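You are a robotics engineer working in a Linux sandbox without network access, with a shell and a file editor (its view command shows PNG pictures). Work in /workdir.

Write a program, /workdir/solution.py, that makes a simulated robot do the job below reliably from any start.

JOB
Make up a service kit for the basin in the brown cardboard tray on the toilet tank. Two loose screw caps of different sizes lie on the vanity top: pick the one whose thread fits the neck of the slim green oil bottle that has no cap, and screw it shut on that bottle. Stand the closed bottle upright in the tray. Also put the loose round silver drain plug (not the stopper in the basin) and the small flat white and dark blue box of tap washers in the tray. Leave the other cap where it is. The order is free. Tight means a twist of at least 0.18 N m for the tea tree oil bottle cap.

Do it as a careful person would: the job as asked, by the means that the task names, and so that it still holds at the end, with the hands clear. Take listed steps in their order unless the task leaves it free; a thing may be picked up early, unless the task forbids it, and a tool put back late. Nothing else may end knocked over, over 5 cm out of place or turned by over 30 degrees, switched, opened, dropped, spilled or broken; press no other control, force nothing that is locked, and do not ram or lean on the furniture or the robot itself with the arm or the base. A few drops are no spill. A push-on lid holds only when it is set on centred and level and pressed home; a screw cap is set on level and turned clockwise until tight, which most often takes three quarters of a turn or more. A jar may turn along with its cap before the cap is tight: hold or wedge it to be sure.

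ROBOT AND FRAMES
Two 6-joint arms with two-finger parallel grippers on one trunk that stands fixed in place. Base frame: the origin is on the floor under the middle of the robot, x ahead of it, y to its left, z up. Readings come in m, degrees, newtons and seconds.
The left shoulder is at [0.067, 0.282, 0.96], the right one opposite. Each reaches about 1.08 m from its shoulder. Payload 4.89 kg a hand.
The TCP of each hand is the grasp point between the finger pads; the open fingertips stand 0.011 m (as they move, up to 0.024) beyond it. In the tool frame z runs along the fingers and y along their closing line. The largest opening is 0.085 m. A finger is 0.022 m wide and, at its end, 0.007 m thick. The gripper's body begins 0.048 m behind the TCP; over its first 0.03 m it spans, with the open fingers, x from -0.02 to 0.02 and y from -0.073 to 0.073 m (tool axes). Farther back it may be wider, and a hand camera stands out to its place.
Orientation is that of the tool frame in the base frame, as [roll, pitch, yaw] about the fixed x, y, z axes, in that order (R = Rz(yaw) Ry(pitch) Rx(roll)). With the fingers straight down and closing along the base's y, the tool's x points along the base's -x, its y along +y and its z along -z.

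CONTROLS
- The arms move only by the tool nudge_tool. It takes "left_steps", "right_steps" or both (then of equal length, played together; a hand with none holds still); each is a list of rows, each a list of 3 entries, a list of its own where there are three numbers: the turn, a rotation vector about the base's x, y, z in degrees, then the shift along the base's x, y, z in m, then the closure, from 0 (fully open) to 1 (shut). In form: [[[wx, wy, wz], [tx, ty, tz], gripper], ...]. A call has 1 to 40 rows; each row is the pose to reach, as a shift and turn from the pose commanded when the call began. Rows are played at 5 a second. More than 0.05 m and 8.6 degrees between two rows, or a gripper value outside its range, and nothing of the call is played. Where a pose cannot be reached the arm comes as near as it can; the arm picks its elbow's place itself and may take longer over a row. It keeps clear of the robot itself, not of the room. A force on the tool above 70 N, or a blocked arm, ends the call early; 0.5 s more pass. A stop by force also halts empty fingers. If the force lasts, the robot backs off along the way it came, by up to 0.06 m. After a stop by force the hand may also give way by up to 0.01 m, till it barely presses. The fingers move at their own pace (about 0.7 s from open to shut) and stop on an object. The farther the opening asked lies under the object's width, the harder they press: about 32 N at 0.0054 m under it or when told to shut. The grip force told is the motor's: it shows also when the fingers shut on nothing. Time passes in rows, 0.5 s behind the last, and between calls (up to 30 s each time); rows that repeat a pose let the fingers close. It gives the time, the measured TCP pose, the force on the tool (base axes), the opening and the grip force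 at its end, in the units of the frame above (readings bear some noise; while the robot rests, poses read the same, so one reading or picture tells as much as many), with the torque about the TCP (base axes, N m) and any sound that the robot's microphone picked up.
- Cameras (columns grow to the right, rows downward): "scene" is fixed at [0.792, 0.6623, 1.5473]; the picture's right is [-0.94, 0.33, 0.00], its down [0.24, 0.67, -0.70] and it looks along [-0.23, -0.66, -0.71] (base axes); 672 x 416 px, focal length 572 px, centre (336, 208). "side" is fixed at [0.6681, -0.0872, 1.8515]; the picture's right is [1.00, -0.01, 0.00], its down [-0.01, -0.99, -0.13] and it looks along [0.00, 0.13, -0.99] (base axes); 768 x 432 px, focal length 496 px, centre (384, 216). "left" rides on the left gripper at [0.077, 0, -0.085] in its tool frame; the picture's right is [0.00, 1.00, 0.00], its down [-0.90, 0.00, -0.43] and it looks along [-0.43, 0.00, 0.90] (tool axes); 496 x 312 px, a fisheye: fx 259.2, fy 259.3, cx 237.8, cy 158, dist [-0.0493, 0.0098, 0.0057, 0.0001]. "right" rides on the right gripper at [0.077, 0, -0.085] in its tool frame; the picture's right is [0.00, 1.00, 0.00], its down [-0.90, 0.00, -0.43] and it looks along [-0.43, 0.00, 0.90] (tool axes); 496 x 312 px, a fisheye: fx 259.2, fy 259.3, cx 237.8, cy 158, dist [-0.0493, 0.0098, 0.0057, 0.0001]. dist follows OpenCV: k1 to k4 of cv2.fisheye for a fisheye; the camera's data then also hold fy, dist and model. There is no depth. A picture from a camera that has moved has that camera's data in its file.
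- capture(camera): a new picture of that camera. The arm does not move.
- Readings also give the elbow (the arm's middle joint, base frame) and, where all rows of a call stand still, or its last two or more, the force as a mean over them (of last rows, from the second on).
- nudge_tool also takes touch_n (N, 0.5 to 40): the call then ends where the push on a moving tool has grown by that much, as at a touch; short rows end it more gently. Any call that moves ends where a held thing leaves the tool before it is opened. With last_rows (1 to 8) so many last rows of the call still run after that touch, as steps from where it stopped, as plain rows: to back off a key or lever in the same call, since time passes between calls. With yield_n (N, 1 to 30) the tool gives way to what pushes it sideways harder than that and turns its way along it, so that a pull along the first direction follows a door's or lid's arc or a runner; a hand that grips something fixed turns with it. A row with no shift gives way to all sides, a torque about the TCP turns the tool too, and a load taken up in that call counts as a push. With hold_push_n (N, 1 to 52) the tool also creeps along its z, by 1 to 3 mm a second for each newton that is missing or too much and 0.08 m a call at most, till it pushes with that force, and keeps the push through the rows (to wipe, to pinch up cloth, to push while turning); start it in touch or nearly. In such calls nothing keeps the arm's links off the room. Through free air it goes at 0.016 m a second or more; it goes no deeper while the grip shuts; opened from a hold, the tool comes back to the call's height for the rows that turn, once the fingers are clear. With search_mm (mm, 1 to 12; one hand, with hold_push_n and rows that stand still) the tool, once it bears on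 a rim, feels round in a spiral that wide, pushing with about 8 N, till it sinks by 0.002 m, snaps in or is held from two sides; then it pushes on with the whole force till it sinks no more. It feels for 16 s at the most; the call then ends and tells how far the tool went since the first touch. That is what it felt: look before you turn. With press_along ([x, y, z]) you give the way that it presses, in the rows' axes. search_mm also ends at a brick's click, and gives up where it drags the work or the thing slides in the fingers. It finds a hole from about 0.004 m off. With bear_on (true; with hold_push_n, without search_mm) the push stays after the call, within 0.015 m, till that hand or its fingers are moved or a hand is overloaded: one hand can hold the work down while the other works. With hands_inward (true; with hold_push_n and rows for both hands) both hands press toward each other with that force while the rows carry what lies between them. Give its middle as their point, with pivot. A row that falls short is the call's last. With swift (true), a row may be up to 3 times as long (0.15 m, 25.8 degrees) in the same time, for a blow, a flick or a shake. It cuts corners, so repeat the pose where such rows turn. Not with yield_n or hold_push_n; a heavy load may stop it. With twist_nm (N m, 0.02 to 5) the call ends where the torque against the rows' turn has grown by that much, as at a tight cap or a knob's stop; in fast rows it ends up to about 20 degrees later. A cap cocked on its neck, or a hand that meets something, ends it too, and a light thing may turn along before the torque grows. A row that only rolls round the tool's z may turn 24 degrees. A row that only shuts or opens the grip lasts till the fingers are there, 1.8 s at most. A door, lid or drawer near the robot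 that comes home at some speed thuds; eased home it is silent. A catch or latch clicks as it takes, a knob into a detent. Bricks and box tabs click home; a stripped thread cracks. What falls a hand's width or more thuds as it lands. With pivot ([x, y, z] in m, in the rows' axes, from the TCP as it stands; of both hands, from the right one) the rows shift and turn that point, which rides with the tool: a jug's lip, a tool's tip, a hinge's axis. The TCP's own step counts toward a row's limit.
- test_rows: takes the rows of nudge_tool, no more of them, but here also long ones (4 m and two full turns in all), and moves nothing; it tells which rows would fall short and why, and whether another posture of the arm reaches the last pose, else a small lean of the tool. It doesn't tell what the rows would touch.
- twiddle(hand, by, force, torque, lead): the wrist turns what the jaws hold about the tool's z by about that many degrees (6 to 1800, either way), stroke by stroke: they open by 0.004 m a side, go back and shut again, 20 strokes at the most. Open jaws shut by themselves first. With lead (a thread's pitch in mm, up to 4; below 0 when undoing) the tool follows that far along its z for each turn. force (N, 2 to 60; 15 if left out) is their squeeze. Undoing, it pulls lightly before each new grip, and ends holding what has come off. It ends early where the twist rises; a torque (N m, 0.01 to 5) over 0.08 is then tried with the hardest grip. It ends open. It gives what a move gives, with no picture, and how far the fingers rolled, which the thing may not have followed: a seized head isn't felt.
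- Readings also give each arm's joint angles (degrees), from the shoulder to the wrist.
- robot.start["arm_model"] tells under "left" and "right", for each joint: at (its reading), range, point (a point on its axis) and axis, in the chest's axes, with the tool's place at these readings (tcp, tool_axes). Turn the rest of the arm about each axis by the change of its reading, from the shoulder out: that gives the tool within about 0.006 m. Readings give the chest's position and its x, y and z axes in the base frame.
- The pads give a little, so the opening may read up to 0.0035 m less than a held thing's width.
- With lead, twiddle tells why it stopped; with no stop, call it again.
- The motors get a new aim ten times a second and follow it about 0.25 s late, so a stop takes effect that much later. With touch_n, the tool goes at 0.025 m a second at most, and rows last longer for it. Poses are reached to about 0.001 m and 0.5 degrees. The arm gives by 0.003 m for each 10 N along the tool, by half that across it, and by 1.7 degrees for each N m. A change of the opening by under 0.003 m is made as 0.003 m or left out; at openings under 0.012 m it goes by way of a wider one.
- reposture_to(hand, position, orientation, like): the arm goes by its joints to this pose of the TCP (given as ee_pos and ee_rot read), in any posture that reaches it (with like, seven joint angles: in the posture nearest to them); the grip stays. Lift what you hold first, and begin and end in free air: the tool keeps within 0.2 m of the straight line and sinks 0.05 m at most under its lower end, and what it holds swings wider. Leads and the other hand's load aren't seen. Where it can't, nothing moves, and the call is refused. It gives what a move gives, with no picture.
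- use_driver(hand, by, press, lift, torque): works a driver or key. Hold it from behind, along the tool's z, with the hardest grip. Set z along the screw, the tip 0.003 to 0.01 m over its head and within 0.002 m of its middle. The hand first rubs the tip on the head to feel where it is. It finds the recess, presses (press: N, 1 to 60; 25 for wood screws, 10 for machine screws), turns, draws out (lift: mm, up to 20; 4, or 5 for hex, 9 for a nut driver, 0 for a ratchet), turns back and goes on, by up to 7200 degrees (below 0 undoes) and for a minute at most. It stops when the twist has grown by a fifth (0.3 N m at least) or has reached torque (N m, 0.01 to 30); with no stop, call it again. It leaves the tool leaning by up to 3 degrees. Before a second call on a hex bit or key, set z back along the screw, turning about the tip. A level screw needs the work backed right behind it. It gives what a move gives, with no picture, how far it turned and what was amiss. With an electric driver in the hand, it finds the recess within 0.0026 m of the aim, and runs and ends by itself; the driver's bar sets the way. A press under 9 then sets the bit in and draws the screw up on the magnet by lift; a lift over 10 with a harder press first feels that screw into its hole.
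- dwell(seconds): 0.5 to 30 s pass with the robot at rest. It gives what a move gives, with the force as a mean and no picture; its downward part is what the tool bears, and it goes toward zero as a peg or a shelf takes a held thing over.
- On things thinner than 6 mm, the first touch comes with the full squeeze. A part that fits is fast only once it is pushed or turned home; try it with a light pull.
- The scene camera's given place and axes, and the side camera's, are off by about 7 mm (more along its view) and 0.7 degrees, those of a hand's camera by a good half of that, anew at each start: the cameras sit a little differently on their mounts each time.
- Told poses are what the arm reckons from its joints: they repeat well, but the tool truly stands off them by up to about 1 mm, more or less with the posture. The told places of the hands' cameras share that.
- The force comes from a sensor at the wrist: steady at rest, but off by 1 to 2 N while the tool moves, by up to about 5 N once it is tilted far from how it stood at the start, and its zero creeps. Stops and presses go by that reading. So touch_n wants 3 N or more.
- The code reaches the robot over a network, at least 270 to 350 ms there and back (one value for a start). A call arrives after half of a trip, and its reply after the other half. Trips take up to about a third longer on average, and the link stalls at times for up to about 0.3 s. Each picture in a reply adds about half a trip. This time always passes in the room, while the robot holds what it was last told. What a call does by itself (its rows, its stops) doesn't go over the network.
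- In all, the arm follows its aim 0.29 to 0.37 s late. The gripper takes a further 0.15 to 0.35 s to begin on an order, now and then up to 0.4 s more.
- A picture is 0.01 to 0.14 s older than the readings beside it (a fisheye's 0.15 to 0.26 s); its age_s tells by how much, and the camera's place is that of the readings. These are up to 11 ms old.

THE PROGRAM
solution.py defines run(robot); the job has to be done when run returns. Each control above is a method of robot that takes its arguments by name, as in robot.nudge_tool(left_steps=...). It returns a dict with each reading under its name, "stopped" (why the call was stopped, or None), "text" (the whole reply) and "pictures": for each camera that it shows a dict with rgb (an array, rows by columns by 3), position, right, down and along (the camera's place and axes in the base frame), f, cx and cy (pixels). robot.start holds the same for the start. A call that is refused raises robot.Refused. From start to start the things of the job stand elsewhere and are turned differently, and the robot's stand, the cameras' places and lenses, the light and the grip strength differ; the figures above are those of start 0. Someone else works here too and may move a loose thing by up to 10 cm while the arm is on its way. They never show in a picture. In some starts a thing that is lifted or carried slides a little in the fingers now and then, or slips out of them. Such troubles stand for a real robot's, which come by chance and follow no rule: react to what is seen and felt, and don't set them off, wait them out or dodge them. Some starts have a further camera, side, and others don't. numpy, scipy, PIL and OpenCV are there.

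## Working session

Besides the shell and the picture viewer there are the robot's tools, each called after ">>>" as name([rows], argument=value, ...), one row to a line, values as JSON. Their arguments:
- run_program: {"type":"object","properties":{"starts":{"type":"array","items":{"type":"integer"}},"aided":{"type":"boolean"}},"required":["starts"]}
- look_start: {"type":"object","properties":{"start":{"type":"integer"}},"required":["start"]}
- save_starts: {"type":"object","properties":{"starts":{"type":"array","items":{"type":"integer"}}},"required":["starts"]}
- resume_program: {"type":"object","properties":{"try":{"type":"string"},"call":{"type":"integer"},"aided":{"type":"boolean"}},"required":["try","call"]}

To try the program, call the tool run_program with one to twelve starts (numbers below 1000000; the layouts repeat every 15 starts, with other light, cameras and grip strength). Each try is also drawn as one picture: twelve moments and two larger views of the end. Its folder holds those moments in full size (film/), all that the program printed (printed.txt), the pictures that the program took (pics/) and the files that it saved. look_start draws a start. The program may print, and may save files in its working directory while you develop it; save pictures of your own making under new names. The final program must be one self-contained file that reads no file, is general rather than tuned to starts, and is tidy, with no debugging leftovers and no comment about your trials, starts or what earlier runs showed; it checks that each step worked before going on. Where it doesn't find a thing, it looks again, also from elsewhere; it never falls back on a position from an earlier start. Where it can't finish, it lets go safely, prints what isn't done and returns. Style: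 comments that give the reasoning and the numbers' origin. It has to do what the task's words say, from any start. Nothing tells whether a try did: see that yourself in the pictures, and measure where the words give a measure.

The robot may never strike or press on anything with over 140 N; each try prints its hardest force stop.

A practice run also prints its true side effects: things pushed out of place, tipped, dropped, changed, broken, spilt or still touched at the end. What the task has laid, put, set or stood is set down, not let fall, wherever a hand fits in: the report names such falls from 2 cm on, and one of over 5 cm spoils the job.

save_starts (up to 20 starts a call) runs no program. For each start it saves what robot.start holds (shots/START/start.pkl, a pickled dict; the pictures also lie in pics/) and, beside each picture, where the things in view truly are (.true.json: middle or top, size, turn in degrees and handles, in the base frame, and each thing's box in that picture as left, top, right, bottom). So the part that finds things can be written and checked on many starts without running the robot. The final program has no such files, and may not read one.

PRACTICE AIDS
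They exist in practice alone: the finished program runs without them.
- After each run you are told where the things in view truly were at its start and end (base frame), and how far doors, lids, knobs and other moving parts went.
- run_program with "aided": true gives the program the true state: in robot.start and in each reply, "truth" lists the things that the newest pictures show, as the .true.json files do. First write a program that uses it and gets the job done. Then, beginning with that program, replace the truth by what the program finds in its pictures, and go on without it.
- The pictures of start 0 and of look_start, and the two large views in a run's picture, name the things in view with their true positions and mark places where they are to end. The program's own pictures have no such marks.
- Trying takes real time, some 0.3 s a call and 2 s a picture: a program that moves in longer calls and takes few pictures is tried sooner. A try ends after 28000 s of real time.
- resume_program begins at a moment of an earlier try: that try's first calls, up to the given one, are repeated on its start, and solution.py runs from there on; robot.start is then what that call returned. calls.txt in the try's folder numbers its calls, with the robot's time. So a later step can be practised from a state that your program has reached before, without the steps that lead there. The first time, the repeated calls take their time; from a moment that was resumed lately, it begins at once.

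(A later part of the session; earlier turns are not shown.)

>>> run_program(starts=[212,213,214,215,216,217,218,219,220,221,222,223])

```text
start 212: the program ran to its end; ended at 275 s after 155 calls; force stops 0; side effects: none; picture: runs/038_start212/film.png
truly, at the start (base frame, m): tea tree oil bottle middle [0.458, 0.13, 0.794], turned -90.0 degrees; plug middle [0.596, 0.092, 0.793], turned -34.0 degrees; bulb tray top [0.825, -0.25, 0.723], turned -90.0 degrees; tap washer box middle [0.715, 0.13, 0.792], turned -90.0 degrees; soap dispenser pump middle [0.869, 0.308, 0.925], slid to -0.0 (shut 0.0, open 0.014); body mist can cap middle [0.876, 0.205, 1.011], turned -110.0 degrees; body mist can button middle [0.876, 0.205, 1.011], slid to -0.0 (shut 0.0, open 0.003); basin cold tap middle [0.832, 0.422, 0.847], turned to 0.0 degrees (shut 0.0, open 80.0); face wash tube middle [0.813, 0.192, 0.869], turned -98.0 degrees; body mist can cap middle [0.878, 0.162, 1.006], turned -110.0 degrees; body mist can button middle [0.878, 0.162, 1.009], slid to -0.0 (shut 0.0, open 0.003); pop-up drain rod middle [0.858, 0.49, 0.864], slid to -0.0 (shut 0.0, open 0.03); nail remover bottle cap middle [0.806, 0.131, 0.906], turned -90.0 degrees; serum bottle cap middle [0.837, 0.128, 0.947], turned -90.0 degrees; body mist can middle [0.876, 0.205, 0.893], turned -110.0 degrees; soap dispenser middle [0.872, 0.298, 0.841], turned -160.0 degrees
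truly, at the end (base frame, m): tea tree oil bottle middle [0.807, -0.257, 0.796], turned 170.0 degrees; plug middle [0.827, -0.338, 0.737], turned -70.0 degrees; bulb tray top [0.825, -0.25, 0.723], turned -90.0 degrees; tap washer box middle [0.828, -0.172, 0.736], turned -90.0 degrees; tea tree oil bottle cap middle [0.807, -0.257, 0.864], turned -118.0 degrees; mouthwash bottle cap middle [0.41, 0.19, 0.79], turned -90.0 degrees; basin cold tap middle [0.832, 0.422, 0.847], turned to 0.0 degrees (shut 0.0, open 80.0); argan oil bottle cap middle [0.816, 0.042, 0.941], turned -90.0 degrees; basin hot tap middle [0.832, 0.558, 0.847], turned to 0.0 degrees (shut 0.0, open 80.0); pop-up drain rod middle [0.858, 0.49, 0.864], slid to -0.0 (shut 0.0, open 0.03); basin stopper middle [0.625, 0.49, 0.66], slid to 0.0 (shut 0.0, open 0.01); aloe gel bottle cap middle [0.852, 0.031, 0.967], turned -90.0 degrees; soap dispenser pump middle [0.869, 0.308, 0.925], slid to -0.0 (shut 0.0, open 0.014); toiletry caddy middle [0.565, 0.834, 0.852], turned -93.0 degrees; argan oil bottle middle [0.816, 0.042, 0.872], turned -90.0 degrees; make-up remover bottle cap middle [0.904, 0.601, 0.928], turned 70.0 degrees
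truly, parts that move: soap dispenser pump slides from 0 (shut) to 14 (open) mm: -0 at the start, -0 to -0 on the way, -0 at the end; body mist can button slides from 0 (shut) to 3 (open) mm: -0 at the start, -0 to -0 on the way, -0 at the end; basin cold tap turns from 0 (shut) to 80 (open) degrees: 0 at the start, 0 to 0 on the way, 0 at the end; pop-up drain rod slides from 0 (shut) to 30 (open) mm: -0 at the start, -0 to -0 on the way, -0 at the end; basin hot tap turns from 0 (shut) to 80 (open) degrees: 0 at the start, 0 to 0 on the way, 0 at the end; flush lever turns from 0 (shut) to 35 (open) degrees: -0 at the start, -0 to -0 on the way, -0 at the end; basin stopper slides from 0 (shut) to 10 (open) mm: 0 at the start, 0 to 0 on the way, 0 at the end; face wash tube flip lid turns from 0 (shut) to 150 (open) degrees: -0 at the start, -0 to -0 on the way, -0 at the end
The plug is in the tray.
The closed bottle is in the tray.
The box is in the tray.

start 213: the program ran to its end; ended at 273 s after 151 calls; force stops 0; side effects: none; picture: runs/038_start213/film.png
truly, at the start (base frame, m): tea tree oil bottle middle [0.508, 0.18, 0.794], turned -90.0 degrees; plug middle [0.652, 0.206, 0.793], turned -93.0 degrees; bulb tray top [0.875, -0.2, 0.723], turned -90.0 degrees; tap washer box middle [0.758, 0.139, 0.792], turned -120.0 degrees; mouthwash bottle cap middle [0.46, 0.24, 0.79], turned -90.0 degrees; tea tree oil bottle cap middle [0.48, 0.15, 0.79], turned -90.0 degrees; argan oil bottle cap middle [0.866, 0.092, 0.941], turned -90.0 degrees; aloe gel bottle cap middle [0.902, 0.081, 0.967], turned -90.0 degrees; argan oil bottle middle [0.866, 0.092, 0.872], turned -90.0 degrees; aloe gel bottle middle [0.902, 0.081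, 0.88], turned -90.0 degrees; nail remover bottle cap middle [0.856, 0.181, 0.906], turned -90.0 degrees; flush lever middle [0.766, -0.111, 0.64], turned to -0.0 degrees (shut 0.0, open 35.0); bulb tray middle [0.875, -0.2, 0.737], turned -90.0 degrees; serum bottle cap middle [0.887, 0.178, 0.947], turned -90.0 degrees; micellar water bottle cap middle [0.935, 0.106, 0.975], turned -90.0 degrees; face wash tube middle [0.863, 0.242, 0.869], turned -98.0 degrees
truly, at the end (base frame, m): tea tree oil bottle middle [0.856, -0.206, 0.796], turned -178.0 degrees; plug middle [0.877, -0.286, 0.737], turned -131.0 degrees; bulb tray top [0.875, -0.2, 0.723], turned -90.0 degrees; tap washer box middle [0.877, -0.119, 0.736], turned -90.0 degrees; mouthwash bottle cap middle [0.46, 0.24, 0.79], turned -90.0 degrees; tea tree oil bottle cap middle [0.856, -0.206, 0.864], turned -119.0 degrees; right tip-out tray middle [0.457, 0.339, 0.649], turned to -0.0 degrees (shut 0.0, open 42.0); basin cold tap middle [0.882, 0.472, 0.847], turned to 0.0 degrees (shut 0.0, open 80.0); basin stopper middle [0.675, 0.54, 0.66], slid to 0.0 (shut 0.0, open 0.01)
truly, parts that move: flush lever turns from 0 (shut) to 35 (open) degrees: -0 at the start, -0 to -0 on the way, -0 at the end; right tip-out tray turns from 0 (shut) to 42 (open) degrees: -0 at the start, -0 to -0 on the way, -0 at the end; basin cold tap turns from 0 (shut) to 80 (open) degrees: 0 at the start, 0 to 0 on the way, 0 at the end; basin stopper slides from 0 (shut) to 10 (open) mm: 0 at the start, 0 to 0 on the way, 0 at the end; body mist can button slides from 0 (shut) to 3 (open) mm: -0 at the start, -0 to -0 on the way, -0 at the end; face wash tube flip lid turns from 0 (shut) to 150 (open) degrees: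 -0 at the start, -0 to -0 on the way, -0 at the end
The plug is in the tray.
The closed bottle is in the tray.
The box is in the tray.

start 214: the program ran to its end; ended at 283 s after 161 calls; force stops 0; side effects: none; picture: runs/038_start214/film.png
truly, at the start (base frame, m): tea tree oil bottle middle [0.508, 0.13, 0.794], turned -90.0 degrees; plug middle [0.636, 0.107, 0.793], turned -164.0 degrees; bulb tray top [0.875, -0.25, 0.723], turned -90.0 degrees; tap washer box middle [0.765, 0.13, 0.792], turned -90.0 degrees; mouthwash bottle cap middle [0.46, 0.19, 0.79], turned -90.0 degrees; tea tree oil bottle cap middle [0.48, 0.1, 0.79], turned -90.0 degrees; nail remover bottle cap middle [0.856, 0.131, 0.906], turned -90.0 degrees; right tip-out tray middle [0.457, 0.289, 0.649], turned to -0.0 degrees (shut 0.0, open 42.0); face wash tube middle [0.863, 0.192, 0.869], turned -98.0 degrees; nail remover bottle middle [0.856, 0.131, 0.847], turned -90.0 degrees; serum bottle cap middle [0.887, 0.128, 0.947], turned -90.0 degrees; bulb tray middle [0.875, -0.25, 0.737], turned -90.0 degrees; argan oil bottle cap middle [0.866, 0.042, 0.941], turned -90.0 degrees; serum bottle middle [0.887, 0.128, 0.87], turned -90.0 degrees; toilet tank lid middle [0.876, -0.343, 0.698], turned -90.0 degrees; argan oil bottle middle [0.866, 0.042, 0.872], turned -90.0 degrees
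truly, at the end (base frame, m): tea tree oil bottle middle [0.857, -0.259, 0.796], turned -164.0 degrees; plug middle [0.877, -0.338, 0.737], turned 163.0 degrees; bulb tray top [0.875, -0.25, 0.723], turned -90.0 degrees; tap washer box middle [0.877, -0.172, 0.736], turned -90.0 degrees; eye wash bottle cap middle [0.605, 0.786, 0.961], turned -90.0 degrees; lotion bottle cap middle [0.543, 0.804, 0.965], turned 125.0 degrees; toothbrush middle [0.465, 0.787, 0.874], turned -166.0 degrees; hair oil bottle cap middle [0.588, 0.819, 0.963], turned -90.0 degrees; mouthwash bottle cap middle [0.46, 0.19, 0.79], turned -90.0 degrees; eye wash bottle middle [0.605, 0.786, 0.875], turned -90.0 degrees; lotion bottle middle [0.543, 0.804, 0.877], turned 125.0 degrees; deodorant stick cap middle [0.493, 0.842, 0.939], turned -40.0 degrees; tea tree oil bottle cap middle [0.857, -0.259, 0.864], turned -118.0 degrees; cream tube middle [0.643, 0.787, 0.878], turned -80.0 degrees; hair oil bottle middle [0.588, 0.819, 0.881], turned -90.0 degrees; hairbrush middle [0.627, 0.839, 0.884], turned -101.0 degrees
truly, parts that move: right tip-out tray turns from 0 (shut) to 42 (open) degrees: -0 at the start, -0 to -0 on the way, -0 at the end; flush lever turns from 0 (shut) to 35 (open) degrees: -0 at the start, -0 to -0 on the way, -0 at the end; body mist can button slides from 0 (shut) to 3 (open) mm: -0 at the start, -0 to -0 on the way, -0 at the end; face wash tube flip lid turns from 0 (shut) to 150 (open) degrees: -0 at the start, -0 to -0 on the way, -0 at the end
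The plug is in the tray.
The closed bottle is in the tray.
The box is in the tray.

start 215: the program ran to its end; ended at 286 s after 158 calls; force stops 0; side effects: none; picture: runs/038_start215/film.png
truly, at the start (base frame, m): tea tree oil bottle middle [0.508, 0.18, 0.794], turned -90.0 degrees; plug middle [0.655, 0.236, 0.793], turned 111.0 degrees; bulb tray top [0.875, -0.2, 0.723], turned -90.0 degrees; tap washer box middle [0.765, 0.18, 0.792], turned -90.0 degrees; mouthwash bottle cap middle [0.46, 0.24, 0.79], turned -90.0 degrees; tea tree oil bottle cap middle [0.48, 0.15, 0.79], turned -90.0 degrees; bulb tray middle [0.875, -0.2, 0.737], turned -90.0 degrees; argan oil bottle cap middle [0.866, 0.092, 0.941], turned -90.0 degrees; right tip-out tray middle [0.457, 0.339, 0.649], turned to -0.0 degrees (shut 0.0, open 42.0); aloe gel bottle cap middle [0.902, 0.081, 0.967], turned -90.0 degrees; toilet tank lid middle [0.876, -0.293, 0.698], turned -90.0 degrees; nail remover bottle cap middle [0.856, 0.181, 0.906], turned -90.0 degrees; argan oil bottle middle [0.866, 0.092, 0.872], turned -90.0 degrees; face wash tube middle [0.863, 0.242, 0.869], turned -98.0 degrees; aloe gel bottle middle [0.902, 0.081, 0.88], turned -90.0 degrees; flush lever middle [0.766, -0.111, 0.64], turned to -0.0 degrees (shut 0.0, open 35.0)
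truly, at the end (base frame, m): tea tree oil bottle middle [0.858, -0.208, 0.796], turned -174.0 degrees; plug middle [0.878, -0.288, 0.737], turned 71.0 degrees; bulb tray top [0.875, -0.2, 0.723], turned -90.0 degrees; tap washer box middle [0.88, -0.123, 0.736], turned -90.0 degrees; mouthwash bottle cap middle [0.46, 0.24, 0.79], turned -90.0 degrees; tea tree oil bottle cap middle [0.858, -0.208, 0.864], turned -120.0 degrees; right tip-out tray middle [0.457, 0.339, 0.649], turned to -0.0 degrees (shut 0.0, open 42.0); basin cold tap middle [0.882, 0.472, 0.847], turned to 0.0 degrees (shut 0.0, open 80.0); basin stopper middle [0.675, 0.54, 0.66], slid to 0.0 (shut 0.0, open 0.01)
truly, parts that move: right tip-out tray turns from 0 (shut) to 42 (open) degrees: -0 at the start, -0 to -0 on the way, -0 at the end; flush lever turns from 0 (shut) to 35 (open) degrees: -0 at the start, -0 to -0 on the way, -0 at the end; basin cold tap turns from 0 (shut) to 80 (open) degrees: 0 at the start, 0 to 0 on the way, 0 at the end; basin stopper slides from 0 (shut) to 10 (open) mm: 0 at the start, 0 to 0 on the way, 0 at the end; body mist can button slides from 0 (shut) to 3 (open) mm: -0 at the start, -0 to -0 on the way, -0 at the end; face wash tube flip lid turns from 0 (shut) to 150 (open) degrees: -0 at the start, -0 to -0 on the way, -0 at the end
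The plug is in the tray.
The closed bottle is in the tray.
The box is in the tray.

start 216: the program ran to its end; ended at 321 s after 188 calls; force stops 0; side effects: none; picture: runs/038_start216/film.png
truly, at the start (base frame, m): tea tree oil bottle middle [0.508, 0.18, 0.794], turned -90.0 degrees; plug middle [0.652, 0.215, 0.793], turned 174.0 degrees; bulb tray top [0.875, -0.2, 0.723], turned -90.0 degrees; tap washer box middle [0.747, 0.201, 0.792], turned -97.0 degrees; mouthwash bottle cap middle [0.46, 0.24, 0.79], turned -90.0 degrees; tea tree oil bottle cap middle [0.48, 0.15, 0.79], turned -90.0 degrees; right tip-out tray middle [0.457, 0.339, 0.649], turned to -0.0 degrees (shut 0.0, open 42.0); nail remover bottle cap middle [0.856, 0.181, 0.906], turned -90.0 degrees; face wash tube middle [0.863, 0.242, 0.869], turned -98.0 degrees; soap dispenser pump middle [0.918, 0.358, 0.925], slid to -0.0 (shut 0.0, open 0.014); serum bottle cap middle [0.887, 0.179, 0.947], turned -90.0 degrees; body mist can cap middle [0.926, 0.255, 1.011], turned -110.0 degrees
truly, at the end (base frame, m): tea tree oil bottle middle [0.856, -0.208, 0.796], turned -167.0 degrees; plug middle [0.879, -0.288, 0.737], turned 144.0 degrees; bulb tray top [0.875, -0.2, 0.723], turned -90.0 degrees; tap washer box middle [0.878, -0.122, 0.736], turned -89.0 degrees; mouthwash bottle cap middle [0.46, 0.24, 0.79], turned -90.0 degrees; tea tree oil bottle cap middle [0.856, -0.208, 0.864], turned -118.0 degrees; eye wash bottle cap middle [0.605, 0.836, 0.961], turned -90.0 degrees; toothbrush middle [0.464, 0.837, 0.874], turned -166.0 degrees; hair oil bottle cap middle [0.588, 0.869, 0.963], turned -90.0 degrees; right tip-out tray middle [0.457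, 0.339, 0.649], turned to -0.0 degrees (shut 0.0, open 42.0); eye wash bottle middle [0.605, 0.836, 0.875], turned -90.0 degrees; lotion bottle middle [0.543, 0.854, 0.877], turned 125.0 degrees; basin cold tap middle [0.882, 0.472, 0.847], turned to 0.0 degrees (shut 0.0, open 80.0); basin stopper middle [0.675, 0.54, 0.66], slid to 0.0 (shut 0.0, open 0.01); deodorant stick cap middle [0.493, 0.892, 0.939], turned -40.0 degrees; cream tube middle [0.643, 0.837, 0.878], turned -80.0 degrees
truly, parts that move: right tip-out tray turns from 0 (shut) to 42 (open) degrees: -0 at the start, -0 to -0 on the way, -0 at the end; soap dispenser pump slides from 0 (shut) to 14 (open) mm: -0 at the start, -0 to -0 on the way, -0 at the end; basin cold tap turns from 0 (shut) to 80 (open) degrees: 0 at the start, 0 to 0 on the way, 0 at the end; basin stopper slides from 0 (shut) to 10 (open) mm: 0 at the start, 0 to 0 on the way, 0 at the end; flush lever turns from 0 (shut) to 35 (open) degrees: -0 at the start, -0 to -0 on the way, -0 at the end; face wash tube flip lid turns from 0 (shut) to 150 (open) degrees: -0 at the start, -0 to -0 on the way, -0 at the end
Setback: the plug slipped out.
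Setback: the plug slipped out.
The plug is in the tray.
The closed bottle is in the tray.
The box is in the tray.

start 217: the program ran to its end; ended at 293 s after 165 calls; force stops 0; side effects: none; picture: runs/038_start217/film.png
truly, at the start (base frame, m): tea tree oil bottle middle [0.508, 0.18, 0.794], turned -90.0 degrees; plug middle [0.577, 0.253, 0.793], turned -75.0 degrees; bulb tray top [0.875, -0.2, 0.723], turned -90.0 degrees; tap washer box middle [0.765, 0.18, 0.792], turned -90.0 degrees; argan oil bottle cap middle [0.866, 0.092, 0.941], turned -90.0 degrees; aloe gel bottle cap middle [0.902, 0.081, 0.967], turned -90.0 degrees; argan oil bottle middle [0.866, 0.092, 0.872], turned -90.0 degrees; basin cold tap middle [0.882, 0.472, 0.847], turned to 0.0 degrees (shut 0.0, open 80.0); aloe gel bottle middle [0.902, 0.081, 0.88], turned -90.0 degrees; soap dispenser pump middle [0.919, 0.358, 0.925], slid to -0.0 (shut 0.0, open 0.014); bulb tray middle [0.875, -0.2, 0.737], turned -90.0 degrees; mouthwash bottle cap middle [0.46, 0.24, 0.79], turned -90.0 degrees; micellar water bottle cap middle [0.935, 0.106, 0.975], turned -90.0 degrees; pop-up drain rod middle [0.908, 0.54, 0.864], slid to -0.0 (shut 0.0, open 0.03); body mist can cap middle [0.926, 0.255, 1.011], turned -110.0 degrees; body mist can button middle [0.926, 0.255, 1.011], slid to -0.0 (shut 0.0, open 0.003)
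truly, at the end (base frame, m): tea tree oil bottle middle [0.858, -0.208, 0.796], turned -163.0 degrees; plug middle [0.878, -0.289, 0.737], turned -114.0 degrees; bulb tray top [0.875, -0.2, 0.723], turned -90.0 degrees; tap washer box middle [0.877, -0.122, 0.736], turned -90.0 degrees; mouthwash bottle cap middle [0.46, 0.24, 0.79], turned -90.0 degrees; tea tree oil bottle cap middle [0.858, -0.208, 0.864], turned -119.0 degrees; right tip-out tray middle [0.457, 0.339, 0.649], turned to -0.0 degrees (shut 0.0, open 42.0); basin cold tap middle [0.882, 0.472, 0.847], turned to 0.0 degrees (shut 0.0, open 80.0); basin stopper middle [0.675, 0.54, 0.66], slid to 0.0 (shut 0.0, open 0.01)
truly, parts that move: basin cold tap turns from 0 (shut) to 80 (open) degrees: 0 at the start, 0 to 0 on the way, 0 at the end; soap dispenser pump slides from 0 (shut) to 14 (open) mm: -0 at the start, -0 to -0 on the way, -0 at the end; pop-up drain rod slides from 0 (shut) to 30 (open) mm: -0 at the start, -0 to -0 on the way, -0 at the end; body mist can button slides from 0 (shut) to 3 (open) mm: -0 at the start, -0 to -0 on the way, -0 at the end; flush lever turns from 0 (shut) to 35 (open) degrees: -0 at the start, -0 to -0 on the way, -0 at the end; right tip-out tray turns from 0 (shut) to 42 (open) degrees: -0 at the start, -0 to -0 on the way, -0 at the end; basin stopper slides from 0 (shut) to 10 (open) mm: 0 at the start, 0 to 0 on the way, 0 at the end; face wash tube flip lid turns from 0 (shut) to 150 (open) degrees: -0 at the start, -0 to -0 on the way, -0 at the end
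The plug is in the tray.
The closed bottle is in the tray.
The box is in the tray.

start 218: the program ran to its end; ended at 280 s after 165 calls; force stops 0; side effects: none; picture: runs/038_start218/film.png
truly, at the start (base frame, m): tea tree oil bottle middle [0.458, 0.18, 0.794], turned -90.0 degrees; plug middle [0.509, 0.26, 0.793], turned -84.0 degrees; bulb tray top [0.825, -0.2, 0.723], turned -90.0 degrees; tap washer box middle [0.627, 0.156, 0.792], turned -108.0 degrees; argan oil bottle cap middle [0.816, 0.092, 0.941], turned -90.0 degrees; mouthwash bottle cap middle [0.41, 0.24, 0.79], turned -90.0 degrees; aloe gel bottle cap middle [0.852, 0.081, 0.967], turned -90.0 degrees; argan oil bottle middle [0.816, 0.092, 0.872], turned -90.0 degrees; aloe gel bottle middle [0.852, 0.081, 0.88], turned -90.0 degrees; tea tree oil bottle cap middle [0.43, 0.15, 0.79], turned -90.0 degrees; micellar water bottle cap middle [0.885, 0.106, 0.975], turned -90.0 degrees; nail remover bottle cap middle [0.806, 0.181, 0.906], turned -90.0 degrees; bulb tray middle [0.825, -0.2, 0.737], turned -90.0 degrees; micellar water bottle middle [0.885, 0.106, 0.88], turned -90.0 degrees; serum bottle cap middle [0.837, 0.178, 0.947], turned -90.0 degrees; hair oil bottle cap middle [0.883, 0.16, 0.999], turned -105.0 degrees
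truly, at the end (base frame, m): tea tree oil bottle middle [0.807, -0.207, 0.796], turned 173.0 degrees; plug middle [0.827, -0.288, 0.737], turned -131.0 degrees; bulb tray top [0.825, -0.2, 0.723], turned -90.0 degrees; tap washer box middle [0.827, -0.123, 0.736], turned -90.0 degrees; tea tree oil bottle cap middle [0.807, -0.207, 0.864], turned -118.0 degrees; mouthwash bottle cap middle [0.41, 0.24, 0.79], turned -90.0 degrees; eye wash bottle cap middle [0.555, 0.836, 0.961], turned -90.0 degrees; basin cold tap middle [0.832, 0.472, 0.847], turned to 0.0 degrees (shut 0.0, open 80.0); lotion bottle cap middle [0.493, 0.854, 0.965], turned 125.0 degrees; soap dispenser pump middle [0.869, 0.358, 0.925], slid to -0.0 (shut 0.0, open 0.014); pop-up drain rod middle [0.858, 0.54, 0.864], slid to -0.0 (shut 0.0, open 0.03); hair oil bottle cap middle [0.538, 0.869, 0.963], turned -90.0 degrees; basin hot tap middle [0.832, 0.608, 0.847], turned to 0.0 degrees (shut 0.0, open 80.0); eye wash bottle middle [0.555, 0.836, 0.875], turned -90.0 degrees; toothbrush middle [0.415, 0.837, 0.874], turned -166.0 degrees; basin stopper middle [0.625, 0.54, 0.66], slid to 0.0 (shut 0.0, open 0.01)
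truly, parts that move: basin cold tap turns from 0 (shut) to 80 (open) degrees: 0 at the start, 0 to 0 on the way, 0 at the end; soap dispenser pump slides from 0 (shut) to 14 (open) mm: -0 at the start, -0 to -0 on the way, -0 at the end; pop-up drain rod slides from 0 (shut) to 30 (open) mm: -0 at the start, -0 to -0 on the way, -0 at the end; basin hot tap turns from 0 (shut) to 80 (open) degrees: 0 at the start, 0 to 0 on the way, 0 at the end; flush lever turns from 0 (shut) to 35 (open) degrees: -0 at the start, -0 to -0 on the way, -0 at the end; basin stopper slides from 0 (shut) to 10 (open) mm: 0 at the start, 0 to 0 on the way, 0 at the end; face wash tube flip lid turns from 0 (shut) to 150 (open) degrees: -0 at the start, -0 to -0 on the way, -0 at the end
The plug is in the tray.
The closed bottle is in the tray.
The box is in the tray.

start 219: the program ran to its end; ended at 277 s after 157 calls; force stops 0; side effects: none; picture: runs/038_start219/film.png
truly, at the start (base frame, m): tea tree oil bottle middle [0.508, 0.18, 0.794], turned -90.0 degrees; plug middle [0.659, 0.161, 0.793], turned 158.0 degrees; bulb tray top [0.875, -0.2, 0.723], turned -90.0 degrees; tap washer box middle [0.765, 0.18, 0.792], turned -90.0 degrees; mouthwash bottle cap middle [0.46, 0.24, 0.79], turned -90.0 degrees; tea tree oil bottle cap middle [0.48, 0.15, 0.79], turned -90.0 degrees; nail remover bottle cap middle [0.856, 0.181, 0.906], turned -90.0 degrees; face wash tube middle [0.863, 0.242, 0.869], turned -98.0 degrees; right tip-out tray middle [0.457, 0.339, 0.649], turned to -0.0 degrees (shut 0.0, open 42.0); argan oil bottle cap middle [0.866, 0.092, 0.941], turned -90.0 degrees; serum bottle cap middle [0.887, 0.178, 0.947], turned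 -90.0 degrees; nail remover bottle middle [0.856, 0.181, 0.847], turned -90.0 degrees; soap dispenser pump middle [0.919, 0.358, 0.925], slid to -0.0 (shut 0.0, open 0.014); body mist can cap middle [0.926, 0.255, 1.011], turned -110.0 degrees; body mist can button middle [0.926, 0.255, 1.011], slid to -0.0 (shut 0.0, open 0.003); aloe gel bottle cap middle [0.902, 0.081, 0.967], turned -90.0 degrees
truly, at the end (base frame, m): tea tree oil bottle middle [0.857, -0.208, 0.796], turned -168.0 degrees; plug middle [0.878, -0.289, 0.737], turned 122.0 degrees; bulb tray top [0.875, -0.2, 0.723], turned -90.0 degrees; tap washer box middle [0.877, -0.122, 0.736], turned -91.0 degrees; mouthwash bottle cap middle [0.46, 0.24, 0.79], turned -90.0 degrees; tea tree oil bottle cap middle [0.857, -0.208, 0.864], turned -120.0 degrees; right tip-out tray middle [0.457, 0.339, 0.649], turned to -0.0 degrees (shut 0.0, open 42.0); basin cold tap middle [0.882, 0.472, 0.847], turned to 0.0 degrees (shut 0.0, open 80.0); basin stopper middle [0.675, 0.54, 0.66], slid to 0.0 (shut 0.0, open 0.01)
truly, parts that move: right tip-out tray turns from 0 (shut) to 42 (open) degrees: -0 at the start, -0 to -0 on the way, -0 at the end; soap dispenser pump slides from 0 (shut) to 14 (open) mm: -0 at the start, -0 to -0 on the way, -0 at the end; body mist can button slides from 0 (shut) to 3 (open) mm: -0 at the start, -0 to -0 on the way, -0 at the end; basin cold tap turns from 0 (shut) to 80 (open) degrees: 0 at the start, 0 to 0 on the way, 0 at the end; basin stopper slides from 0 (shut) to 10 (open) mm: 0 at the start, 0 to 0 on the way, 0 at the end; flush lever turns from 0 (shut) to 35 (open) degrees: -0 at the start, -0 to -0 on the way, -0 at the end; face wash tube flip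 lid turns from 0 (shut) to 150 (open) degrees: -0 at the start, -0 to -0 on the way, -0 at the end
The plug is in the tray.
The closed bottle is in the tray.
The box is in the tray.

start 220: the program ran to its end; ended at 259 s after 148 calls; force stops 0; side effects: none; picture: runs/038_start220/film.png
truly, at the start (base frame, m): tea tree oil bottle middle [0.508, 0.23, 0.794], turned -90.0 degrees; plug middle [0.661, 0.257, 0.793], turned -156.0 degrees; bulb tray top [0.875, -0.15, 0.723], turned -90.0 degrees; tap washer box middle [0.765, 0.23, 0.792], turned -90.0 degrees; mouthwash bottle cap middle [0.46, 0.29, 0.79], turned -90.0 degrees; tea tree oil bottle cap middle [0.48, 0.2, 0.79], turned -90.0 degrees; nail remover bottle cap middle [0.856, 0.231, 0.906], turned -90.0 degrees; face wash tube middle [0.863, 0.292, 0.869], turned -98.0 degrees; serum bottle cap middle [0.887, 0.228, 0.947], turned -90.0 degrees; nail remover bottle middle [0.856, 0.231, 0.847], turned -90.0 degrees; argan oil bottle cap middle [0.866, 0.142, 0.941], turned -90.0 degrees; serum bottle middle [0.887, 0.228, 0.87], turned -90.0 degrees; body mist can cap middle [0.926, 0.305, 1.011], turned -110.0 degrees; body mist can button middle [0.928, 0.262, 1.009], slid to -0.0 (shut 0.0, open 0.003); body mist can cap middle [0.928, 0.262, 1.006], turned -110.0 degrees; soap dispenser pump middle [0.919, 0.408, 0.925], slid to -0.0 (shut 0.0, open 0.014)
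truly, at the end (base frame, m): tea tree oil bottle middle [0.857, -0.155, 0.796], turned 173.0 degrees; plug middle [0.875, -0.235, 0.737], turned 167.0 degrees; bulb tray top [0.875, -0.15, 0.723], turned -90.0 degrees; tap washer box middle [0.876, -0.068, 0.736], turned -90.0 degrees; mouthwash bottle cap middle [0.46, 0.29, 0.79], turned -90.0 degrees; tea tree oil bottle cap middle [0.857, -0.155, 0.864], turned -121.0 degrees; right tip-out tray middle [0.457, 0.389, 0.649], turned to -0.0 degrees (shut 0.0, open 42.0); basin cold tap middle [0.882, 0.522, 0.847], turned to 0.0 degrees (shut 0.0, open 80.0); soap dispenser pump middle [0.919, 0.408, 0.925], slid to -0.0 (shut 0.0, open 0.014); basin stopper middle [0.675, 0.59, 0.66], slid to 0.0 (shut 0.0, open 0.01); face wash tube middle [0.863, 0.292, 0.869], turned -98.0 degrees
truly, parts that move: body mist can button slides from 0 (shut) to 3 (open) mm: -0 at the start, -0 to -0 on the way, -0 at the end; soap dispenser pump slides from 0 (shut) to 14 (open) mm: -0 at the start, -0 to -0 on the way, -0 at the end; right tip-out tray turns from 0 (shut) to 42 (open) degrees: -0 at the start, -0 to -0 on the way, -0 at the end; flush lever turns from 0 (shut) to 35 (open) degrees: -0 at the start, -0 to -0 on the way, -0 at the end; basin cold tap turns from 0 (shut) to 80 (open) degrees: 0 at the start, 0 to 0 on the way, 0 at the end; basin stopper slides from 0 (shut) to 10 (open) mm: 0 at the start, 0 to 0 on the way, 0 at the end; face wash tube flip lid turns from 0 (shut) to 150 (open) degrees: -0 at the start, -0 to -0 on the way, -0 at the end
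The plug is in the tray.
The closed bottle is in the tray.
The box is in the tray.

start 221: the program ran to its end; ended at 305 s after 157 calls; force stops 0; side effects: none; picture: runs/038_start221/film.png
truly, at the start (base frame, m): tea tree oil bottle middle [0.508, 0.13, 0.794], turned -90.0 degrees; plug middle [0.633, 0.111, 0.793], turned 78.0 degrees; bulb tray top [0.875, -0.25, 0.723], turned -90.0 degrees; tap washer box middle [0.765, 0.13, 0.792], turned -90.0 degrees; mouthwash bottle cap middle [0.46, 0.19, 0.79], turned -90.0 degrees; nail remover bottle cap middle [0.856, 0.131, 0.906], turned -90.0 degrees; face wash tube middle [0.863, 0.192, 0.869], turned -98.0 degrees; serum bottle cap middle [0.887, 0.128, 0.947], turned -90.0 degrees; tea tree oil bottle cap middle [0.48, 0.1, 0.79], turned -90.0 degrees; body mist can cap middle [0.926, 0.205, 1.011], turned -110.0 degrees; body mist can button middle [0.926, 0.205, 1.011], slid to -0.0 (shut 0.0, open 0.003); soap dispenser pump middle [0.919, 0.308, 0.925], slid to -0.0 (shut 0.0, open 0.014); body mist can cap middle [0.928, 0.162, 1.006], turned -110.0 degrees; body mist can button middle [0.928, 0.162, 1.009], slid to -0.0 (shut 0.0, open 0.003); nail remover bottle middle [0.856, 0.131, 0.847], turned -90.0 degrees; argan oil bottle cap middle [0.866, 0.042, 0.941], turned -90.0 degrees
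truly, at the end (base frame, m): tea tree oil bottle middle [0.857, -0.258, 0.796], turned -166.0 degrees; plug middle [0.877, -0.337, 0.737], turned 44.0 degrees; bulb tray top [0.875, -0.25, 0.723], turned -90.0 degrees; tap washer box middle [0.877, -0.172, 0.736], turned -90.0 degrees; mouthwash bottle cap middle [0.46, 0.19, 0.79], turned -90.0 degrees; tea tree oil bottle cap middle [0.857, -0.258, 0.864], turned -121.0 degrees; mouthwash bottle middle [0.675, 0.795, 0.873], turned -70.0 degrees; basin stopper middle [0.675, 0.49, 0.66], slid to 0.0 (shut 0.0, open 0.01); argan oil bottle cap middle [0.866, 0.042, 0.941], turned -90.0 degrees; basin cold tap middle [0.882, 0.422, 0.847], turned to 0.0 degrees (shut 0.0, open 80.0); toiletry caddy middle [0.615, 0.834, 0.852], turned -93.0 degrees; basin hot tap middle [0.882, 0.558, 0.847], turned to 0.0 degrees (shut 0.0, open 80.0); right tip-out tray middle [0.457, 0.289, 0.649], turned to -0.0 degrees (shut 0.0, open 42.0); body spray middle [0.728, 0.816, 0.904], turned -94.0 degrees; pop-up drain rod middle [0.908, 0.49, 0.864], slid to -0.0 (shut 0.0, open 0.03)
truly, parts that move: body mist can button slides from 0 (shut) to 3 (open) mm: -0 at the start, -0 to -0 on the way, -0 at the end; soap dispenser pump slides from 0 (shut) to 14 (open) mm: -0 at the start, -0 to -0 on the way, -0 at the end; basin stopper slides from 0 (shut) to 10 (open) mm: 0 at the start, 0 to 0 on the way, 0 at the end; basin cold tap turns from 0 (shut) to 80 (open) degrees: 0 at the start, 0 to 0 on the way, 0 at the end; basin hot tap turns from 0 (shut) to 80 (open) degrees: 0 at the start, 0 to 0 on the way, 0 at the end; flush lever turns from 0 (shut) to 35 (open) degrees: -0 at the start, -0 to -0 on the way, -0 at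 the end; face wash tube flip lid turns from 0 (shut) to 150 (open) degrees: -0 at the start, -0 to -0 on the way, -0 at the end; pop-up drain rod slides from 0 (shut) to 30 (open) mm: -0 at the start, -0 to -0 on the way, -0 at the end
The plug is in the tray.
The closed bottle is in the tray.
The box is in the tray.

start 222: the program ran to its end; ended at 270 s after 146 calls; force stops 0; side effects: none; picture: runs/038_start222/film.png
truly, at the start (base frame, m): tea tree oil bottle middle [0.458, 0.23, 0.794], turned -90.0 degrees; plug middle [0.605, 0.22, 0.793], turned -137.0 degrees; bulb tray top [0.825, -0.15, 0.723], turned -90.0 degrees; tap washer box middle [0.715, 0.23, 0.792], turned -90.0 degrees; mouthwash bottle cap middle [0.41, 0.29, 0.79], turned -90.0 degrees; tea tree oil bottle cap middle [0.43, 0.2, 0.79], turned -90.0 degrees; nail remover bottle cap middle [0.806, 0.231, 0.906], turned -90.0 degrees; serum bottle cap middle [0.837, 0.228, 0.947], turned -90.0 degrees; body mist can cap middle [0.876, 0.305, 1.011], turned -110.0 degrees; body mist can button middle [0.876, 0.305, 1.011], slid to -0.0 (shut 0.0, open 0.003); face wash tube middle [0.813, 0.292, 0.869], turned -98.0 degrees; argan oil bottle cap middle [0.816, 0.142, 0.941], turned -90.0 degrees; body mist can cap middle [0.878, 0.262, 1.006], turned -110.0 degrees; body mist can button middle [0.878, 0.262, 1.009], slid to -0.0 (shut 0.0, open 0.003); nail remover bottle middle [0.806, 0.231, 0.847], turned -90.0 degrees; hair oil bottle cap middle [0.883, 0.21, 0.999], turned -105.0 degrees
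truly, at the end (base frame, m): tea tree oil bottle middle [0.807, -0.158, 0.796], turned 145.0 degrees; plug middle [0.827, -0.238, 0.737], turned -177.0 degrees; bulb tray top [0.825, -0.15, 0.723], turned -90.0 degrees; tap washer box middle [0.827, -0.071, 0.736], turned -89.0 degrees; mouthwash bottle cap middle [0.41, 0.29, 0.79], turned -90.0 degrees; tea tree oil bottle cap middle [0.807, -0.158, 0.864], turned -120.0 degrees; basin cold tap middle [0.832, 0.522, 0.847], turned to 0.0 degrees (shut 0.0, open 80.0); soap dispenser pump middle [0.869, 0.408, 0.925], slid to -0.0 (shut 0.0, open 0.014); face wash tube middle [0.813, 0.292, 0.869], turned -98.0 degrees; body mist can cap middle [0.876, 0.305, 1.011], turned -110.0 degrees; nail remover bottle cap middle [0.806, 0.231, 0.906], turned -90.0 degrees; body mist can button middle [0.876, 0.305, 1.011], slid to -0.0 (shut 0.0, open 0.003); right tip-out tray middle [0.407, 0.389, 0.649], turned to -0.0 degrees (shut 0.0, open 42.0); pop-up drain rod middle [0.858, 0.59, 0.864], slid to -0.0 (shut 0.0, open 0.03); serum bottle cap middle [0.837, 0.228, 0.947], turned -90.0 degrees; basin stopper middle [0.625, 0.59, 0.66], slid to 0.0 (shut 0.0, open 0.01)
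truly, parts that move: body mist can button slides from 0 (shut) to 3 (open) mm: -0 at the start, -0 to -0 on the way, -0 at the end; basin cold tap turns from 0 (shut) to 80 (open) degrees: 0 at the start, 0 to 0 on the way, 0 at the end; soap dispenser pump slides from 0 (shut) to 14 (open) mm: -0 at the start, -0 to -0 on the way, -0 at the end; right tip-out tray turns from 0 (shut) to 42 (open) degrees: -0 at the start, -0 to -0 on the way, -0 at the end; pop-up drain rod slides from 0 (shut) to 30 (open) mm: -0 at the start, -0 to -0 on the way, -0 at the end; flush lever turns from 0 (shut) to 35 (open) degrees: -0 at the start, -0 to -0 on the way, -0 at the end; face wash tube flip lid turns from 0 (shut) to 150 (open) degrees: -0 at the start, -0 to -0 on the way, -0 at the end; basin stopper slides from 0 (shut) to 10 (open) mm: 0 at the start, 0 to 0 on the way, 0 at the end
The plug is in the tray.
The closed bottle is in the tray.
The box is in the tray.

start 223: the program ran to its end; ended at 276 s after 157 calls; force stops 0; side effects: none; picture: runs/038_start223/film.png
truly, at the start (base frame, m): tea tree oil bottle middle [0.508, 0.18, 0.794], turned -90.0 degrees; plug middle [0.639, 0.16, 0.793], turned -63.0 degrees; bulb tray top [0.875, -0.2, 0.723], turned -90.0 degrees; tap washer box middle [0.748, 0.227, 0.792], turned -65.0 degrees; mouthwash bottle cap middle [0.46, 0.24, 0.79], turned -90.0 degrees; tea tree oil bottle cap middle [0.48, 0.15, 0.79], turned -90.0 degrees; nail remover bottle cap middle [0.856, 0.181, 0.906], turned -90.0 degrees; serum bottle cap middle [0.887, 0.178, 0.947], turned -90.0 degrees; body mist can cap middle [0.926, 0.255, 1.011], turned -110.0 degrees; body mist can button middle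 [0.926, 0.255, 1.011], slid to -0.0 (shut 0.0, open 0.003); face wash tube middle [0.863, 0.242, 0.869], turned -98.0 degrees; body mist can cap middle [0.928, 0.212, 1.006], turned -110.0 degrees; body mist can button middle [0.928, 0.212, 1.009], slid to -0.0 (shut 0.0, open 0.003); argan oil bottle cap middle [0.866, 0.092, 0.941], turned -90.0 degrees; soap dispenser pump middle [0.919, 0.358, 0.925], slid to -0.0 (shut 0.0, open 0.014); nail remover bottle middle [0.856, 0.181, 0.847], turned -90.0 degrees
truly, at the end (base frame, m): tea tree oil bottle middle [0.857, -0.21, 0.796], turned -175.0 degrees; plug middle [0.876, -0.291, 0.737], turned -100.0 degrees; bulb tray top [0.875, -0.2, 0.723], turned -90.0 degrees; tap washer box middle [0.875, -0.125, 0.736], turned -90.0 degrees; mouthwash bottle cap middle [0.46, 0.24, 0.79], turned -90.0 degrees; tea tree oil bottle cap middle [0.857, -0.21, 0.864], turned -119.0 degrees; right tip-out tray middle [0.457, 0.339, 0.649], turned to -0.0 degrees (shut 0.0, open 42.0); basin cold tap middle [0.882, 0.472, 0.847], turned to 0.0 degrees (shut 0.0, open 80.0); basin stopper middle [0.675, 0.54, 0.66], slid to 0.0 (shut 0.0, open 0.01)
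truly, parts that move: body mist can button slides from 0 (shut) to 3 (open) mm: -0 at the start, -0 to -0 on the way, -0 at the end; soap dispenser pump slides from 0 (shut) to 14 (open) mm: -0 at the start, -0 to -0 on the way, -0 at the end; right tip-out tray turns from 0 (shut) to 42 (open) degrees: -0 at the start, -0 to -0 on the way, -0 at the end; flush lever turns from 0 (shut) to 35 (open) degrees: -0 at the start, -0 to -0 on the way, -0 at the end; basin cold tap turns from 0 (shut) to 80 (open) degrees: 0 at the start, 0 to 0 on the way, 0 at the end; basin stopper slides from 0 (shut) to 10 (open) mm: 0 at the start, 0 to 0 on the way, 0 at the end; face wash tube flip lid turns from 0 (shut) to 150 (open) degrees: -0 at the start, -0 to -0 on the way, -0 at the end
The plug is in the tray.
The closed bottle is in the tray.
The box is in the tray.
```

```bash
cd /workdir && cmp solution.py good_038.py && echo same && wc -l solution.py && python3 -m py_compile solution.py && grep -nE "open\(|pickle|truth|np\.load|imread|imwrite|\.save\(|start [0-9]|TODO|DEBUG" solution.py; ls runs | tail -15; ls runs/038_start216
```

```text
same
1537 solution.py
035_start205
036_start201
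037_start201
038_start212
038_start213
038_start214
038_start215
038_start216
038_start217
038_start218
038_start219
038_start220
038_start221
038_start222
038_start223
calls.txt
film
film.png
pics
printed.txt
solution.py
```

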